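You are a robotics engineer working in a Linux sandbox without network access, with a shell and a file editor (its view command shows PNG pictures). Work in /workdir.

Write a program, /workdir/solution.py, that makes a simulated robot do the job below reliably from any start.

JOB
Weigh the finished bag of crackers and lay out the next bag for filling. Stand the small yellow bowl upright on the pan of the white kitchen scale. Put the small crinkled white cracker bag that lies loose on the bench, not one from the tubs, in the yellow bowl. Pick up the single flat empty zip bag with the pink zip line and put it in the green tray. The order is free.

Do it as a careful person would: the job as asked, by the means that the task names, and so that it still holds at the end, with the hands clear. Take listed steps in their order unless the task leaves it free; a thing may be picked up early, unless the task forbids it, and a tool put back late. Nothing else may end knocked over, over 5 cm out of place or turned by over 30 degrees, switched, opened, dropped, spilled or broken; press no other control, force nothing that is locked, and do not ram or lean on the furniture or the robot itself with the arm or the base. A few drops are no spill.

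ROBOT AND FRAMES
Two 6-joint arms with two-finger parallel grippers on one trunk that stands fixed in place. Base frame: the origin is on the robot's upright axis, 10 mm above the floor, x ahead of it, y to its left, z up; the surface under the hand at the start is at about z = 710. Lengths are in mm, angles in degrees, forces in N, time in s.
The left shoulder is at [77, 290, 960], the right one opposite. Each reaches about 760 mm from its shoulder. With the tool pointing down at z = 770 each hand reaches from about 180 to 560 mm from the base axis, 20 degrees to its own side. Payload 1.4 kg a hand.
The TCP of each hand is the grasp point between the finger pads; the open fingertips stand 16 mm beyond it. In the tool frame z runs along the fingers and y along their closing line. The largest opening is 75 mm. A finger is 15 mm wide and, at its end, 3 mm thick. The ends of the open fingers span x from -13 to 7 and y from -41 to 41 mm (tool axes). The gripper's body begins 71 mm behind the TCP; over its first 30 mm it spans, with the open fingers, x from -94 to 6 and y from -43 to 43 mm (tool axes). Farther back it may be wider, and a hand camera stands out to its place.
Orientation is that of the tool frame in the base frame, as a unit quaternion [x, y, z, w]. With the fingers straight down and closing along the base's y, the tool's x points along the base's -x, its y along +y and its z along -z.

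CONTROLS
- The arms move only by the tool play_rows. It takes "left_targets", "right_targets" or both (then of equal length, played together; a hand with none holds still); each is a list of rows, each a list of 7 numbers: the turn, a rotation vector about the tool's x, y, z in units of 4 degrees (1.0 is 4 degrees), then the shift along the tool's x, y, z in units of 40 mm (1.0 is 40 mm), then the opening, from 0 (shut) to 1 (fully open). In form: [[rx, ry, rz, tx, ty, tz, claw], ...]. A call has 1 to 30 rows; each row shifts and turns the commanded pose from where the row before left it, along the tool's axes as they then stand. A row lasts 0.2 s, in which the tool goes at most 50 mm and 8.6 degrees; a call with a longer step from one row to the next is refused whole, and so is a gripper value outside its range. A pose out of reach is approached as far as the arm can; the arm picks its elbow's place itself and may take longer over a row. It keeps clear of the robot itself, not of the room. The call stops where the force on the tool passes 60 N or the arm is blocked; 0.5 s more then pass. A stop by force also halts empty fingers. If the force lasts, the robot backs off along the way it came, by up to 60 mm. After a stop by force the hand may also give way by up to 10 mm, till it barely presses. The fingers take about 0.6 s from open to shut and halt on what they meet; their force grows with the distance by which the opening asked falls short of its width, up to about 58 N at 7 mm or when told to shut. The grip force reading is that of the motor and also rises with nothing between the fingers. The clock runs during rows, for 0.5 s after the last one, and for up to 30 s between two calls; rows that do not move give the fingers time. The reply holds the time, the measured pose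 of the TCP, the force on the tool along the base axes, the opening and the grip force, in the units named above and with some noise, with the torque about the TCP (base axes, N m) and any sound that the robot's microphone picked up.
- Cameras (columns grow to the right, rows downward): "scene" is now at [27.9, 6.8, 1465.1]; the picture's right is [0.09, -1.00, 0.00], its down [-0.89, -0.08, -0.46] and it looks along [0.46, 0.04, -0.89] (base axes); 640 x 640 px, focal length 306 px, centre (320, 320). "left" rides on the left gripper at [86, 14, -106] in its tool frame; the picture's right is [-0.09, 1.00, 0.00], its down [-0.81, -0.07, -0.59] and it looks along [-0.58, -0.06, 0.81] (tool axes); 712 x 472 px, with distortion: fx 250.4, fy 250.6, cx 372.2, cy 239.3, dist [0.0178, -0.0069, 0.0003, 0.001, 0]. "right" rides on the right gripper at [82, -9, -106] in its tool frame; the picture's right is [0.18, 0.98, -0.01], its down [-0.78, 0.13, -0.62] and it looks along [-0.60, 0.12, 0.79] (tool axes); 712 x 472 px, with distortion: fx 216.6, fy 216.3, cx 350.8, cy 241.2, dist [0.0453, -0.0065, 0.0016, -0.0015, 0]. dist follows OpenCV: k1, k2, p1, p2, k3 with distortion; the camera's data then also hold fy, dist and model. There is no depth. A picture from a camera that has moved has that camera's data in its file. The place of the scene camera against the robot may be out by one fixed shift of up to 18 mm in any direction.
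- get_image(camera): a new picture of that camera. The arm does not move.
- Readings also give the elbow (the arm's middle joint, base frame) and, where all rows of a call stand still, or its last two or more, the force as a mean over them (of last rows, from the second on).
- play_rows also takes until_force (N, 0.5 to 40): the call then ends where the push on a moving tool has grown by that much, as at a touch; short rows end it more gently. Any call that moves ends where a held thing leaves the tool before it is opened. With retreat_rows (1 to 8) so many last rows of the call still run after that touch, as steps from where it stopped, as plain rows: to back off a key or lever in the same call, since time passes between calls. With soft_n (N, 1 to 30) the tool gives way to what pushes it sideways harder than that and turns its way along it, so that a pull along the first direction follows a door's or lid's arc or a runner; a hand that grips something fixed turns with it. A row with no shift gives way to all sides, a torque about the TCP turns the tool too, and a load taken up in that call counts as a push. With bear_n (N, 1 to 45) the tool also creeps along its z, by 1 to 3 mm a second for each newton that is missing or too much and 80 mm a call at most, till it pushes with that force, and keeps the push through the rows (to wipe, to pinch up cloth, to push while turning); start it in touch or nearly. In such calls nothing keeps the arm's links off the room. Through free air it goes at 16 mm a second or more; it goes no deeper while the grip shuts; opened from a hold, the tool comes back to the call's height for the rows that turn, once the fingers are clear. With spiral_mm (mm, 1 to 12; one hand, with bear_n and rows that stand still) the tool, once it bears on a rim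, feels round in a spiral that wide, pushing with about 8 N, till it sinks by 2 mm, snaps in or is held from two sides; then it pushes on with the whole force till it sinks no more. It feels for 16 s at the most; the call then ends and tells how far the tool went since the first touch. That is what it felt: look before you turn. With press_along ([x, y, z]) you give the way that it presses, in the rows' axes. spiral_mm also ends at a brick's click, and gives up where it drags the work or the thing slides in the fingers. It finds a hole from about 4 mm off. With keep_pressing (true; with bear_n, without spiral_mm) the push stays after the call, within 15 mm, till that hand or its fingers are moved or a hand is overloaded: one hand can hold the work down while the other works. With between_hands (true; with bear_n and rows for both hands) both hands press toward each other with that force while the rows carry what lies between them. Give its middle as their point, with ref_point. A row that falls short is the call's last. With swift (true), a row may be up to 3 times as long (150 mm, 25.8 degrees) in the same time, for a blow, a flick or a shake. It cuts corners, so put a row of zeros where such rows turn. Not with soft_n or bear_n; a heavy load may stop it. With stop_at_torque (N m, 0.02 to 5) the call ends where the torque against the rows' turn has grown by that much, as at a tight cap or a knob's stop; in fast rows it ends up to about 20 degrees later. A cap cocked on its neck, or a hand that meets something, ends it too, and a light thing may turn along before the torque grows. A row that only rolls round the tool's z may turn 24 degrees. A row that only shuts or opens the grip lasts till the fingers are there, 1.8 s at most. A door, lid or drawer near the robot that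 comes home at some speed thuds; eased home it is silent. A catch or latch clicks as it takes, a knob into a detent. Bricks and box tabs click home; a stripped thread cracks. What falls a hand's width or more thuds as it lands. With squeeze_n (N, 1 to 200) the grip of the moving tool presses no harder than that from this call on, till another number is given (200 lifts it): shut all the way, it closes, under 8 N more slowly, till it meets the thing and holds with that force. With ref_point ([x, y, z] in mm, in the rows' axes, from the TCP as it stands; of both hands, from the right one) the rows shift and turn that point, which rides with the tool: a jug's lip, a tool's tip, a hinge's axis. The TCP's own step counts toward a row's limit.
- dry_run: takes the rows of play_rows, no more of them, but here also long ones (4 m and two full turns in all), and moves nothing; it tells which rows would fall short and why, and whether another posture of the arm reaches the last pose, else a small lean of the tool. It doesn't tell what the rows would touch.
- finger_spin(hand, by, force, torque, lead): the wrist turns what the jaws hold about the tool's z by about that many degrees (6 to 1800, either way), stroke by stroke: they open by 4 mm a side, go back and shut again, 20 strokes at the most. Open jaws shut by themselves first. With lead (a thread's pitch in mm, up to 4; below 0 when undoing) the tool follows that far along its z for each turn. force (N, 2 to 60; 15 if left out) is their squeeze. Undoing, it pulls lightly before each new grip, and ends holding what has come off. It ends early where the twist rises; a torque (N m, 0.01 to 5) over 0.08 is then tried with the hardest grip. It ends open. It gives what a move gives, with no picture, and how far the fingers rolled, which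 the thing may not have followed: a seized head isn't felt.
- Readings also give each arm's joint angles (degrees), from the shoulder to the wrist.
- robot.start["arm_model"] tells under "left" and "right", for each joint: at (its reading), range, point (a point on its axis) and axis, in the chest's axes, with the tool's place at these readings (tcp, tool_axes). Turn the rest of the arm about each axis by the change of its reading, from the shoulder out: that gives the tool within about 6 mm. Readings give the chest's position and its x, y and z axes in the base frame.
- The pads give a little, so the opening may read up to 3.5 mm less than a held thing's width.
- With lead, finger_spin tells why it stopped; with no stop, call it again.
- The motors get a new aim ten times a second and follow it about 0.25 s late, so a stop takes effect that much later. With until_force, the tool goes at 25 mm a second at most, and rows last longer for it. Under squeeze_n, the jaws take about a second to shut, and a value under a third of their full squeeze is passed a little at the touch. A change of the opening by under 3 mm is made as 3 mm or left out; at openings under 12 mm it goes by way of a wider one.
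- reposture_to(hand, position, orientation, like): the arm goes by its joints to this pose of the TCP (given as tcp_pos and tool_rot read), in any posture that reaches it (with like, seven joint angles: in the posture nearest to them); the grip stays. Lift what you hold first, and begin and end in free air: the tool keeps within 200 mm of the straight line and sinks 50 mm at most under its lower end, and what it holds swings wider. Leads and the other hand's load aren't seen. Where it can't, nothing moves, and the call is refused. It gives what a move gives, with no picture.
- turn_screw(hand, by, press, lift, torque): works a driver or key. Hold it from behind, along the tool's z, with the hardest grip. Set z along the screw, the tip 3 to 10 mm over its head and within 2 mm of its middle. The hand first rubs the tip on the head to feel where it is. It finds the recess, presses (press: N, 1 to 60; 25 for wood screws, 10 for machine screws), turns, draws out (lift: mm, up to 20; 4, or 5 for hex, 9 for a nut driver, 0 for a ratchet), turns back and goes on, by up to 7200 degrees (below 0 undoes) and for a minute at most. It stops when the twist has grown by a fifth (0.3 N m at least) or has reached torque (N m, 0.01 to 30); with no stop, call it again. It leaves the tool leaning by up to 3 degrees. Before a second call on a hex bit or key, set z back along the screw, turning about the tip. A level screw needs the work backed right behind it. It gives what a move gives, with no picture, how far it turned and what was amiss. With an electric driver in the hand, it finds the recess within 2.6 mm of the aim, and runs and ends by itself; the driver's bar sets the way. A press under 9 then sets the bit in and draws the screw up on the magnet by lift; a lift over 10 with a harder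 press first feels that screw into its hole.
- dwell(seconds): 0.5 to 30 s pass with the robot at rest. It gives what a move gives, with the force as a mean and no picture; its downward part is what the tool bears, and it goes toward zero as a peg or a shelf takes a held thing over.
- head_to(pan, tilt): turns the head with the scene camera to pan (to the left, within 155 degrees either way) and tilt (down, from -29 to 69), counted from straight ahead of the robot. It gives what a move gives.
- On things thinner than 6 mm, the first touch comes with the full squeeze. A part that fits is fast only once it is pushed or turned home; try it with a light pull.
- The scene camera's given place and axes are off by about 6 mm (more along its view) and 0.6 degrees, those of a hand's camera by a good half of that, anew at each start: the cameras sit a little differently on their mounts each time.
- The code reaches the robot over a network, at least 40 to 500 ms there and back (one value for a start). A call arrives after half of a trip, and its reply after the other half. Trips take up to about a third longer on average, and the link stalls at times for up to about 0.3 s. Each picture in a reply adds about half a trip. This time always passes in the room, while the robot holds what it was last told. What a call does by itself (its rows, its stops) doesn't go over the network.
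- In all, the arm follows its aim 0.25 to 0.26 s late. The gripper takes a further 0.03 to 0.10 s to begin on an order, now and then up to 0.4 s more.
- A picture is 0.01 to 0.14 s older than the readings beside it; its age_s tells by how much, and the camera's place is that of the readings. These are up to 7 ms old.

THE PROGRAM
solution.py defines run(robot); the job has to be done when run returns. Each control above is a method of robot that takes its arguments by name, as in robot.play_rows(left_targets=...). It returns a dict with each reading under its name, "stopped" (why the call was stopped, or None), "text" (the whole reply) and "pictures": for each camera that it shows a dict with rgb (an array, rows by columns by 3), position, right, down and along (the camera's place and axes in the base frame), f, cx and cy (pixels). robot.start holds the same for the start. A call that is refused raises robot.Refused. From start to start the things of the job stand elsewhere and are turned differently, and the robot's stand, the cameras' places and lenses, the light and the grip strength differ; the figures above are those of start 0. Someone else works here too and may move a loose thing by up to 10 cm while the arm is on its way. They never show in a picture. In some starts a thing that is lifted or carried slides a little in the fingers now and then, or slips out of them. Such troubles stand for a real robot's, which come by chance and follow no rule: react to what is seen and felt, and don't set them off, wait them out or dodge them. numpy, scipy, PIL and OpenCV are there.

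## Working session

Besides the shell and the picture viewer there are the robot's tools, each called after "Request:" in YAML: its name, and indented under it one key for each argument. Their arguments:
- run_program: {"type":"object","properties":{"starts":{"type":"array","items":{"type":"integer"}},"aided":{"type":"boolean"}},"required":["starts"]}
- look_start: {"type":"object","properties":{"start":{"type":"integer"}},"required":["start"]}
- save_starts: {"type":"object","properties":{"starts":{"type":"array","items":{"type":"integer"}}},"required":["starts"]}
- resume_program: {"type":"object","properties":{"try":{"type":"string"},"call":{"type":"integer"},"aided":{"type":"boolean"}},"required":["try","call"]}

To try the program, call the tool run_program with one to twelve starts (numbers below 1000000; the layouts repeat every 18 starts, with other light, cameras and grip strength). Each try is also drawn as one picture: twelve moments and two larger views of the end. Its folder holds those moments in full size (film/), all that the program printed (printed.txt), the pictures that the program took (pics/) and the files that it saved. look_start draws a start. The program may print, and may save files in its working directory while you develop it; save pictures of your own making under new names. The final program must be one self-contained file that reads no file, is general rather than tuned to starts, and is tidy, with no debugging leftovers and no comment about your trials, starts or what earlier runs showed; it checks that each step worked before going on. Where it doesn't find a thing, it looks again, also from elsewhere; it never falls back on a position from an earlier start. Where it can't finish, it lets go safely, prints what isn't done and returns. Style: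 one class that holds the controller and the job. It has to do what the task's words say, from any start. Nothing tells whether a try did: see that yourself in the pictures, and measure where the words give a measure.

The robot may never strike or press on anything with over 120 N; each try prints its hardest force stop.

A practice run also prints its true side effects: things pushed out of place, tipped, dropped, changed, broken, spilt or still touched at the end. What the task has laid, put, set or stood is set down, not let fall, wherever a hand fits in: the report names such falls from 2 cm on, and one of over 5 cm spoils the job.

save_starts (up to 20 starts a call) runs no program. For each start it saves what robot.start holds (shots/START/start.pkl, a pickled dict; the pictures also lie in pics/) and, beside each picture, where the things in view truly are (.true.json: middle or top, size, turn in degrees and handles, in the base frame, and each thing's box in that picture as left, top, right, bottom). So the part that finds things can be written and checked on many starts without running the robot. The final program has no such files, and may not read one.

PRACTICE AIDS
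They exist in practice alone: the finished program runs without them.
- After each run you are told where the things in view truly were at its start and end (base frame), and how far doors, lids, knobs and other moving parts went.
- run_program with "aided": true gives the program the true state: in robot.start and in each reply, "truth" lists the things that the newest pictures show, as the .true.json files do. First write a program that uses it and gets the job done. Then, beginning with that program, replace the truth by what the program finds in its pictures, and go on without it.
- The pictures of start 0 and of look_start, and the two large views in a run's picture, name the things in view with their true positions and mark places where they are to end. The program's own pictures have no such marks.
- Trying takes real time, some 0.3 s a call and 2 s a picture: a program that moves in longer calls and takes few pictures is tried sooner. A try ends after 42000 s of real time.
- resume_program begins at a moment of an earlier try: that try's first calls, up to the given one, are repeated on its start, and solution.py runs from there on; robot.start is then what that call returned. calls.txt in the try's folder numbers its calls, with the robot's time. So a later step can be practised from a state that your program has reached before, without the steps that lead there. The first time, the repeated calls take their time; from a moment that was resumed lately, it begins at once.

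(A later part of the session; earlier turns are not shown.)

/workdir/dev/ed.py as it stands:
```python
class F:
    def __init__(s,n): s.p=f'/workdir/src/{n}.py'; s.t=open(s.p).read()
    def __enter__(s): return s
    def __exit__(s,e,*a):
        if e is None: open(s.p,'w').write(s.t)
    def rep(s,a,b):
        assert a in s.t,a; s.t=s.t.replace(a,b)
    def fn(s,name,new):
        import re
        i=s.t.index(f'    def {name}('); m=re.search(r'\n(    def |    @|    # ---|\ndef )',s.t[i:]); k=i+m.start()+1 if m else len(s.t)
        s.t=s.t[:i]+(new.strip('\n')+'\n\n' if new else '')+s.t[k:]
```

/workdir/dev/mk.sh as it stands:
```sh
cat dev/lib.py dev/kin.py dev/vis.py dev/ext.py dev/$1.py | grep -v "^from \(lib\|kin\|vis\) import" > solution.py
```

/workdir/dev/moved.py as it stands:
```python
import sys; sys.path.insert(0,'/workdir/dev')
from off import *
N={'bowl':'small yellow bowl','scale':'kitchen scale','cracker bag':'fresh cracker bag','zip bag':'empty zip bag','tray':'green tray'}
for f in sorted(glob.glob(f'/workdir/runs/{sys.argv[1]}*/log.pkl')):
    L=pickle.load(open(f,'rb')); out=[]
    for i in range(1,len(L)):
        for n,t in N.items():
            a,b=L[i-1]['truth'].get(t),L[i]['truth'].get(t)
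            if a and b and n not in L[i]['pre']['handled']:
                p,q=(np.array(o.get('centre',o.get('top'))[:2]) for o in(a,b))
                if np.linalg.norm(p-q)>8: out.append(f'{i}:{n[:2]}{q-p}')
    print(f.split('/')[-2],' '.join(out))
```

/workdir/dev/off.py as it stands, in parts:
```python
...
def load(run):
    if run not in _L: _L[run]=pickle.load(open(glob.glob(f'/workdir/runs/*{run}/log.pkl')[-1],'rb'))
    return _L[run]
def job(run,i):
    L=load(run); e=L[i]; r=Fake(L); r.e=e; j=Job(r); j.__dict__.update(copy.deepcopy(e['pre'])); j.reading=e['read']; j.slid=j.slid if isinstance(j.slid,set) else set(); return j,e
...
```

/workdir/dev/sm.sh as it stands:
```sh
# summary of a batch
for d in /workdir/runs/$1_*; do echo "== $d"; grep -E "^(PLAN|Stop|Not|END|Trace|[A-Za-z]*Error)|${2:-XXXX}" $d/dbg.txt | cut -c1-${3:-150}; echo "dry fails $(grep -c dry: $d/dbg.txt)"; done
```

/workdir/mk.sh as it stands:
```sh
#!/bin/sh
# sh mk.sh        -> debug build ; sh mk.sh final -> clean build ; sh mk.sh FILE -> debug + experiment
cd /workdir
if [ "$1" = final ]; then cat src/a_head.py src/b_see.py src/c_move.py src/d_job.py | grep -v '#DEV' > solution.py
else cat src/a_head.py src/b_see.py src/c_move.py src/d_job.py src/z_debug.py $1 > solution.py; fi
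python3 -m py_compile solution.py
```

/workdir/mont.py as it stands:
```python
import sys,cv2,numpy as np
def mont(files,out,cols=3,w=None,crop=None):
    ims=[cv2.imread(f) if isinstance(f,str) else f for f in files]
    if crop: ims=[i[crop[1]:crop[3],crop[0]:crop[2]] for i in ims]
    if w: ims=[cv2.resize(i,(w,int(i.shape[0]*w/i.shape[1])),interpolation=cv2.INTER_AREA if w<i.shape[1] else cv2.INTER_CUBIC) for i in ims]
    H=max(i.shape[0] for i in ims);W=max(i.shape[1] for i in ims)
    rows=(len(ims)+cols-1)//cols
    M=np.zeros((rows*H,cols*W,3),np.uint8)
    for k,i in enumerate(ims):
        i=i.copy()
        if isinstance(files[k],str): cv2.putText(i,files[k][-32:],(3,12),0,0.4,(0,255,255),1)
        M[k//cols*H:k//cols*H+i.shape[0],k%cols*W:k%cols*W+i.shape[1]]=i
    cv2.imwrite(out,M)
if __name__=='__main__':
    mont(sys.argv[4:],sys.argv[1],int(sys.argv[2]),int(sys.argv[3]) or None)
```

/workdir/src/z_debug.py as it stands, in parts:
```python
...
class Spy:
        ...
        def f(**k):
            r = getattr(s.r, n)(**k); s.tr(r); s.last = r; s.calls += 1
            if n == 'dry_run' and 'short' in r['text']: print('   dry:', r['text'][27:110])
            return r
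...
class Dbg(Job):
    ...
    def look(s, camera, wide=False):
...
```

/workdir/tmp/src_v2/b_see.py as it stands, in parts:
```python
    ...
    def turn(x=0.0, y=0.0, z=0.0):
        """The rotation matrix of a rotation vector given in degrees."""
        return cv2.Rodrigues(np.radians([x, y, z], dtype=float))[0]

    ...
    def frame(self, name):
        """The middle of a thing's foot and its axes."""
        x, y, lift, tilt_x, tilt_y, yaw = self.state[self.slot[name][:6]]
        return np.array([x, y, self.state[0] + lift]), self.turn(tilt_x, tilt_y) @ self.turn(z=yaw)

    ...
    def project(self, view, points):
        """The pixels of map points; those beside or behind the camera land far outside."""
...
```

Request:
run_program:
  starts: [38,39,43]
  aided: true

```text
start 38: the program ran to its end; ended at 270 s after 164 calls; force stops 0; side effects: none; picture: runs/025_start38/film.png
truly, at the start (base frame, mm): small yellow bowl middle [310.0, 29.0, 744.0], turned 163.0 degrees; kitchen scale pan top [525.0, 189.0, 738.0], turned 38.0 degrees; fresh cracker bag middle [472.0, -84.0, 730.0], turned -138.0 degrees; weighing bowl top [310.0, 29.0, 724.0], turned 163.0 degrees; empty zip bag middle [506.0, -187.0, 720.0], its own corners [[466.0, -228.0, 721.0], [527.0, -239.0, 720.0], [544.0, -149.0, 720.0], [484.0, -137.0, 720.0]], 100% lying open; green tray top [621.0, -372.0, 724.0], turned -48.0 degrees; mixed cracker bag middle [607.0, 65.0, 885.0], turned -124.0 degrees; mixed cracker bag middle [593.0, -10.0, 873.0], turned -88.0 degrees; mixed cracker bag middle [605.0, 47.0, 820.0], turned -131.0 degrees; hanging edge of the table cloth middle [472.0, -335.0, 662.0], its own corners [[323.0, -175.0, 500.0], [628.0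, -507.0, 674.0], [629.0, -507.0, 700.0], [315.0, -163.0, 700.0]], 37% lying open; mixed cracker bag middle [629.0, 5.0, 917.0], turned 107.0 degrees; kitchen scale middle [536.0, 175.0, 729.0], turned 38.0 degrees; mixed cracker bag middle [628.0, -65.0, 900.0], turned 13.0 degrees; mixed cracker bag middle [637.0, -84.0, 860.0], turned 150.0 degrees; mixed cracker bag middle [600.0, -24.0, 822.0], turned -71.0 degrees; mixed cracker bag middle [652.0, 28.0, 908.0], turned -138.0 degrees
truly, at the end (base frame, mm): small yellow bowl middle [525.0, 191.0, 762.0], turned -176.0 degrees; kitchen scale pan top [525.0, 189.0, 738.0], turned 38.0 degrees; fresh cracker bag middle [523.0, 191.0, 754.0]; weighing bowl top [525.0, 191.0, 742.0], turned -176.0 degrees; empty zip bag middle [602.0, -381.0, 729.0], its own corners [[565.0, -359.0, 741.0], [560.0, -408.0, 724.0], [647.0, -403.0, 733.0], [626.0, -349.0, 748.0]], 78% lying open; green tray top [621.0, -372.0, 724.0], turned -48.0 degrees; hanging edge of the table cloth middle [472.0, -335.0, 662.0], its own corners [[323.0, -175.0, 500.0], [628.0, -507.0, 674.0], [629.0, -507.0, 700.0], [315.0, -163.0, 700.0]], 37% lying open
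truly, parts that move: kitchen scale tare button slides from 0 (shut) to 2 (open) mm: -0 at the start, -0 to -0 on the way, -0 at the end
Stopped a step: no hand has a clear way to take the cracker bag to the bowl
Stopped a step: no hand has a clear way to take the cracker bag to the bowl
END time 269.8 calls 164

start 39: the program ran to its end; ended at 285 s after 194 calls; force stops 0; side effects: none; picture: runs/025_start39/film.png
truly, at the start (base frame, mm): small yellow bowl middle [220.0, 85.0, 752.0], turned -30.0 degrees; kitchen scale pan top [496.0, 254.0, 746.0], turned 47.0 degrees; fresh cracker bag middle [424.0, -23.0, 738.0], turned 15.0 degrees; weighing bowl top [220.0, 85.0, 732.0], turned -30.0 degrees; empty zip bag middle [488.0, -121.0, 729.0], its own corners [[451.0, -164.0, 729.0], [512.0, -172.0, 728.0], [525.0, -81.0, 729.0], [464.0, -73.0, 729.0]], 100% lying open; green tray top [609.0, -290.0, 732.0], turned 130.0 degrees; mixed cracker bag middle [579.0, 136.0, 894.0], turned -122.0 degrees; hanging edge of the table cloth middle [459.0, -269.0, 671.0], its own corners [[304.0, -115.0, 509.0], [622.0, -435.0, 683.0], [623.0, -435.0, 708.0], [296.0, -103.0, 708.0]], 37% lying open; mixed cracker bag middle [567.0, 60.0, 881.0], turned -85.0 degrees; mixed cracker bag middle [603.0, 77.0, 926.0], turned 109.0 degrees; mixed cracker bag middle [605.0, 6.0, 908.0], turned 15.0 degrees; mixed cracker bag middle [614.0, -12.0, 869.0], turned 153.0 degrees; mixed cracker bag middle [577.0, 118.0, 829.0], turned -129.0 degrees; mixed cracker bag middle [625.0, 101.0, 916.0], turned -136.0 degrees; kitchen scale middle [510.0, 241.0, 737.0], turned 47.0 degrees; mixed cracker bag middle [625.0, 141.0, 868.0], turned -124.0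 degrees
truly, at the end (base frame, mm): small yellow bowl middle [499.0, 256.0, 770.0], turned 14.0 degrees; kitchen scale pan top [496.0, 254.0, 746.0], turned 47.0 degrees; fresh cracker bag middle [502.0, 257.0, 764.0]; weighing bowl top [499.0, 256.0, 750.0], turned 14.0 degrees; empty zip bag middle [587.0, -304.0, 736.0], its own corners [[542.0, -297.0, 734.0], [570.0, -346.0, 749.0], [637.0, -300.0, 732.0], [593.0, -259.0, 732.0]], 80% lying open; green tray top [609.0, -289.0, 732.0], turned 129.0 degrees; kitchen scale middle [510.0, 241.0, 737.0], turned 47.0 degrees; hanging edge of the table cloth middle [459.0, -269.0, 671.0], its own corners [[304.0, -115.0, 509.0], [622.0, -435.0, 683.0], [623.0, -435.0, 708.0], [296.0, -103.0, 708.0]], 37% lying open
truly, parts that move: kitchen scale tare button slides from 0 (shut) to 2 (open) mm: -0 at the start, -0 to -0 on the way, -0 at the end
Stopped a step: no hand has a clear way to take the cracker bag to the bowl
Stopped a step: no hand has a clear way to take the cracker bag to the bowl
END time 285.2 calls 194

start 43: the program ran to its end; ended at 318 s after 171 calls; force stops 0; side effects: none; picture: runs/025_start43/film.png
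truly, at the start (base frame, mm): small yellow bowl middle [379.0, 104.0, 742.0], turned -88.0 degrees; kitchen scale pan top [551.0, 192.0, 736.0], turned 28.0 degrees; fresh cracker bag middle [500.0, -50.0, 728.0], turned 65.0 degrees; weighing bowl top [379.0, 104.0, 722.0], turned -88.0 degrees; empty zip bag middle [531.0, -181.0, 719.0], its own corners [[489.0, -220.0, 719.0], [549.0, -235.0, 719.0], [572.0, -146.0, 719.0], [512.0, -131.0, 719.0]], 100% lying open; green tray top [634.0, -374.0, 722.0], turned -51.0 degrees; mixed cracker bag middle [647.0, 63.0, 884.0], turned -127.0 degrees; kitchen scale middle [560.0, 176.0, 727.0], turned 28.0 degrees; hanging edge of the table cloth middle [488.0, -327.0, 661.0], its own corners [[349.0, -158.0, 499.0], [633.0, -509.0, 673.0], [634.0, -508.0, 699.0], [342.0, -145.0, 699.0]], 37% lying open; mixed cracker bag middle [629.0, -10.0, 871.0], turned -91.0 degrees; mixed cracker bag middle [644.0, 46.0, 819.0], turned -134.0 degrees; mixed cracker bag middle [661.0, -68.0, 899.0], turned 9.0 degrees; mixed cracker bag middle [666.0, 3.0, 916.0], turned 103.0 degrees; mixed cracker bag middle [668.0, -87.0, 859.0], turned 147.0 degrees; mixed cracker bag middle [690.0, 24.0, 907.0], turned -141.0 degrees; mixed cracker bag middle [648.0, 5.0, 752.0], turned 9.0 degrees
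truly, at the end (base frame, mm): small yellow bowl middle [553.0, 195.0, 760.0], turned -19.0 degrees; kitchen scale pan top [551.0, 192.0, 736.0], turned 28.0 degrees; fresh cracker bag middle [554.0, 195.0, 754.0]; weighing bowl top [553.0, 195.0, 740.0], turned -19.0 degrees; empty zip bag middle [614.0, -394.0, 727.0], its own corners [[574.0, -365.0, 734.0], [575.0, -400.0, 738.0], [651.0, -427.0, 736.0], [657.0, -368.0, 729.0]], 83% lying open; green tray top [634.0, -374.0, 722.0], turned -51.0 degrees; hanging edge of the table cloth middle [488.0, -327.0, 661.0], its own corners [[349.0, -158.0, 499.0], [633.0, -509.0, 673.0], [634.0, -508.0, 699.0], [342.0, -145.0, 699.0]], 37% lying open
truly, parts that move: kitchen scale tare button slides from 0 (shut) to 2 (open) mm: -0 at the start, -0 to -0 on the way, -0 at the end
Stopped a step: no hand has a clear way to take the cracker bag to the bowl
Stopped a step: no hand has a clear way to take the cracker bag to the bowl
END time 317.3 calls 171
```

```bash
cd /workdir && sh dev/sm.sh 025 '  press' 120 | grep -v "^END\|dry fails 0\|PLAN bowl\|Stopped"; python3 dev/moved.py 025; tail -8 runs/025_start38/dbg.txt | cut -c1-110; python3 - <<'E'
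import sys; sys.path.insert(0,'/workdir/dev')
from off import *
rows=[]
for r in ('025_start38','025_start39','025_start43'):
    L=load(r); k=[i for i,e in enumerate(L) if e['pre']['load'] and e['pre']['load'].name=='zip bag' and e['cam']!='scene']
    ims=[cv2.resize(L[i]['pic']['rgb'][100:300,220:480,::-1],(390,300)) for i in (k[0]-1,k[0],k[-1])]
    j,e=job(r,len(L)-1); v=j.look('scene',True); u=j.project(v,j.frame('zip bag')[0]).astype(int)
    ims.append(cv2.resize(e['pic']['rgb'][u[1]-35:u[1]+35,u[0]-45:u[0]+45,::-1],(390,300),interpolation=cv2.INTER_CUBIC)); rows.append(np.hstack(ims))
cv2.imwrite('/workdir/tmp/a.png',np.vstack(rows))
E
```

```text
== /workdir/runs/025_start38
PLAN zip bag SLIDE right cost 6.4 off [-4.1 23.3 16.4] ypr [-40.  26. -22.] loc [-120.   26.  -22.] {'be': 37, 'cr': 41,
  press 3 0.0 [-40.  26. -22.] [67.1 58.5 -5.8] z 15.8 [-40.  27. -23.] [-4.6, -2.9, 7.3] g 0.0
PLAN zip bag right cost 13.1 off [-13.7  12.5  17.5] ypr [28. 28.  0.] loc [-30.  28.  -0.] {'be': 38, 'cr': 25, 'tr': 1
  press 7 0 [28. 28.  0.] [15.3  5.2 -5.4] z 15.0 [28. 32.  0.] [-4.5, -0.5, 10.8] g 1.5
  press 5 50.0 [-15.  28.  -0.] [12.6  0.6 -7.8] z 19.9 [-15.  31.  -0.] [-3.6, 0.3, 6.9] g 50.4
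PLAN cracker bag SLIDE right cost 1.9 off [-6.5 -1.3 34.4] ypr [72. 10. 22.] loc [120.  10.  22.] {'cr': -1, 'tu': 57} 2
  press 3 0.0 [72. 10. 22.] [-38.1  57.3 -22.7] z 15.0 [70. 11. 27.] [0.5, -5.5, 6.5] g 0.0
PLAN cracker bag left cost 1.8 off [ 0.   0.  19.5] ypr [-53.  24.  -0.] loc [-0. 24. -0.] {'be': 49, 'cr': 6} 2.4s
== /workdir/runs/025_start39
PLAN zip bag SLIDE left cost 4.2 off [18.2  6.6 16.4] ypr [-84.  26. -22.] loc [-168.   26.  -22.] {'be': 37, 'cr': 25, 
PLAN zip bag SLIDE left cost 4.9 off [ 39.4 -19.9  16.4] ypr [-90.  26. -22.] loc [ 96.  26. -22.] {'be': 37, 'cr': 19, 
PLAN zip bag SLIDE left cost 3.9 off [-16.8  -6.7  16.4] ypr [-72.  26. -22.] loc [ 24.  26. -22.] {'be': 37, 'cr': 18, 
  press 3 0.0 [-72.  26. -22.] [59.6 38.4 -2.9] z 14.5 [-71.  33. -26.] [-0.9, -2.8, 6.9] g 0.0
PLAN zip bag right cost 11.6 off [ 13.2 -13.2  17.5] ypr [35. 28.  0.] loc [135.  28.  -0.] {'be': 38, 'cr': 34, 'tr': 2
  press 7 0 [35. 28. -0.] [14.3  8.7 -5.1] z 14.7 [35. 32.  0.] [-3.0, -1.4, 8.8] g 1.7
  press 5 50.0 [-15.  28.  -0.] [ 12.7   1.9 -10.5] z 17.2 [-15.  31.  -1.] [-1.2, 0.1, 7.0] g 50.1
PLAN cracker bag SLIDE left cost 1.2 off [-16.3   2.   35.6] ypr [-3. 10.  0.] loc [72. 10. -0.] {'cr': 0, 'tu': 49} 2.6
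  press 3 0.0 [-2. 10.  0.] [-19.8  20.  -22.6] z 18.2 [-3. 19.  8.] [1.7, -3.0, 8.0] g 0.0
PLAN cracker bag left cost 2.9 off [ 0.   0.  19.5] ypr [-97.  24.   0.] loc [-0. 24. -0.] {'be': 49, 'cr': 6, 'bo': 56}
== /workdir/runs/025_start43
PLAN zip bag SLIDE right cost 6.0 off [-32.8  24.7  16.4] ypr [52. 26. 22.] loc [-24.  26.  22.] {'be': 37, 'tr': 18} 4.
  press 3 0.0 [52. 26. 22.] [51.2 67.6 -4.7] z 17.2 [51. 26. 24.] [-4.0, -3.3, 7.6] g 0.0
PLAN zip bag right cost 12.0 off [-24.2   2.2  17.5] ypr [29. 28.  0.] loc [-45.  28.  -0.] {'be': 38, 'cr': 37, 'tr': 1
  press 7 0 [29. 28.  0.] [16.2  7.5 -7.4] z 15.2 [29. 32.  0.] [-4.3, -1.6, 10.3] g 1.4
  press 5 50.0 [-30.  28.  -0.] [16.2 -0.6 -6.5] z 20.8 [-30.  32.  -2.] [2.4, 0.7, 7.6] g 49.9
PLAN cracker bag SLIDE right cost 1.9 off [-6.4  1.5 34.4] ypr [71. 10. 22.] loc [96. 10. 22.] {'cr': -1} 2.8s
  press 3 0.0 [71. 10. 22.] [-39.9  51.9 -21.8] z 17.3 [70. 11. 27.] [-1.2, -5.4, 7.0] g 0.0
PLAN cracker bag left cost 1.7 off [ 0.   0.  19.5] ypr [-15.  24.  -0.] loc [-0. 24. -0.] {'be': 49, 'cr': 6, 'sc': 58}
025_start38 15:zi[50. 45.] 28:cr[-59.  48.]
025_start39 19:zi[37. 67.] 32:cr[-65.  65.]
025_start43 3:bo[-35. -85.] 19:zi[39. 61.] 32:cr[-59.  43.]
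  mv l [523. 194.  72.] [-45.  24.  -0.] x1 err [ 3.  -2.3  3. ] [ 0.4 -0.4 -0.1] F[ 0. -0.  2.] g42.1
  mv l [523. 194.  46.] [-45.  24.  -0.] x1 err [-0.6 -0.5  0.9] [-0.1 -0.2  0.2] F[1. 0. 2.] g42.1
  fingers 64.0 64.1 0.1
  mv l [508. 207.  86.] [-45.  24.   0.] x1 err [ 0.  -0.2 -9.5] [0.4 0.8 0.3] F[ 4. -0. -2.] g64.1
  mv l [508. 207. 105.] [-45.  24.   0.] x1 err [-3.9  2.7 -3.8] [-0.1  0.8 -0.1] F[-0.  0. -4.] g64.1
  mv l [270. 460. 280.] [-0.  0. -0.] x1 err [ 3.  -3.  -1.3] [-0.8 -0.3 -0.5] F[-2. -2. -4.] g64.1
270 LOOK 40 scene z720 e[-0.4 -2.6  4.7  0.2 -0.2 -0.4] bo(523,194,-77 h18 t0,-0) tu(690,6,-91) sc(536,178,-51
END time 269.8 calls 164
```

View /workdir/tmp/a.png

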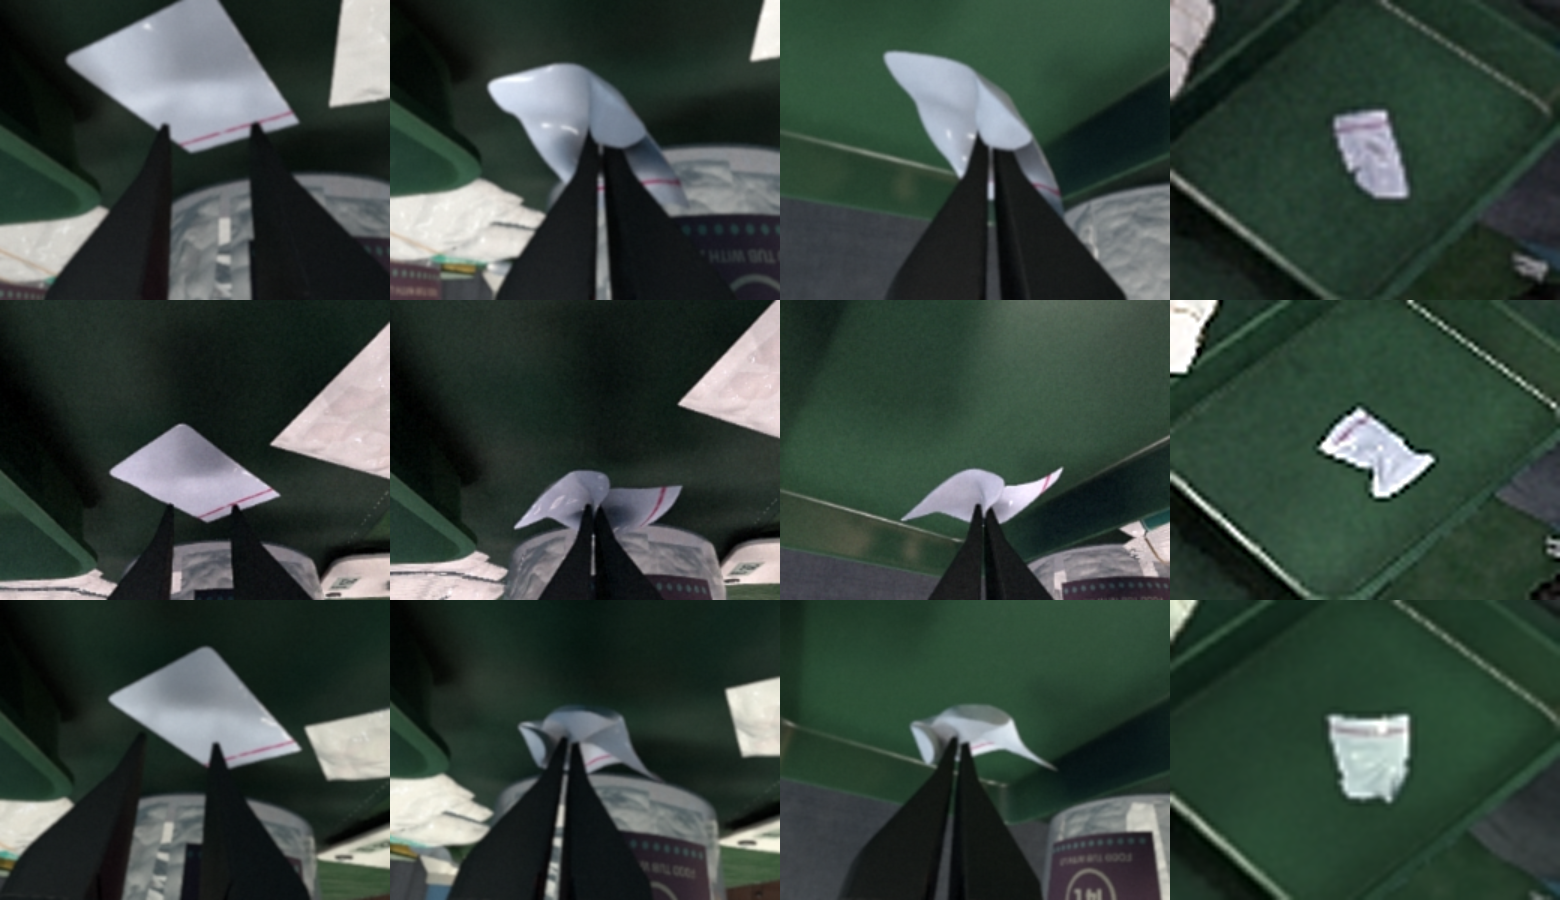

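```bash
cd /workdir && python3 - <<'E'
import sys; sys.path.insert(0,'dev')
from ed import F
with F('d_job') as f: f.rep("""            name = min(ready, key=lambda other: tries[other] // 2)
""","""            # Two tries each, in turn. The zip bag has more room once the others are gone.
            name = min(ready, key=lambda other: tries[other] // 2 + (other == "zip bag"))
""")
E
sh mk.sh
```

```text
(no output)
```

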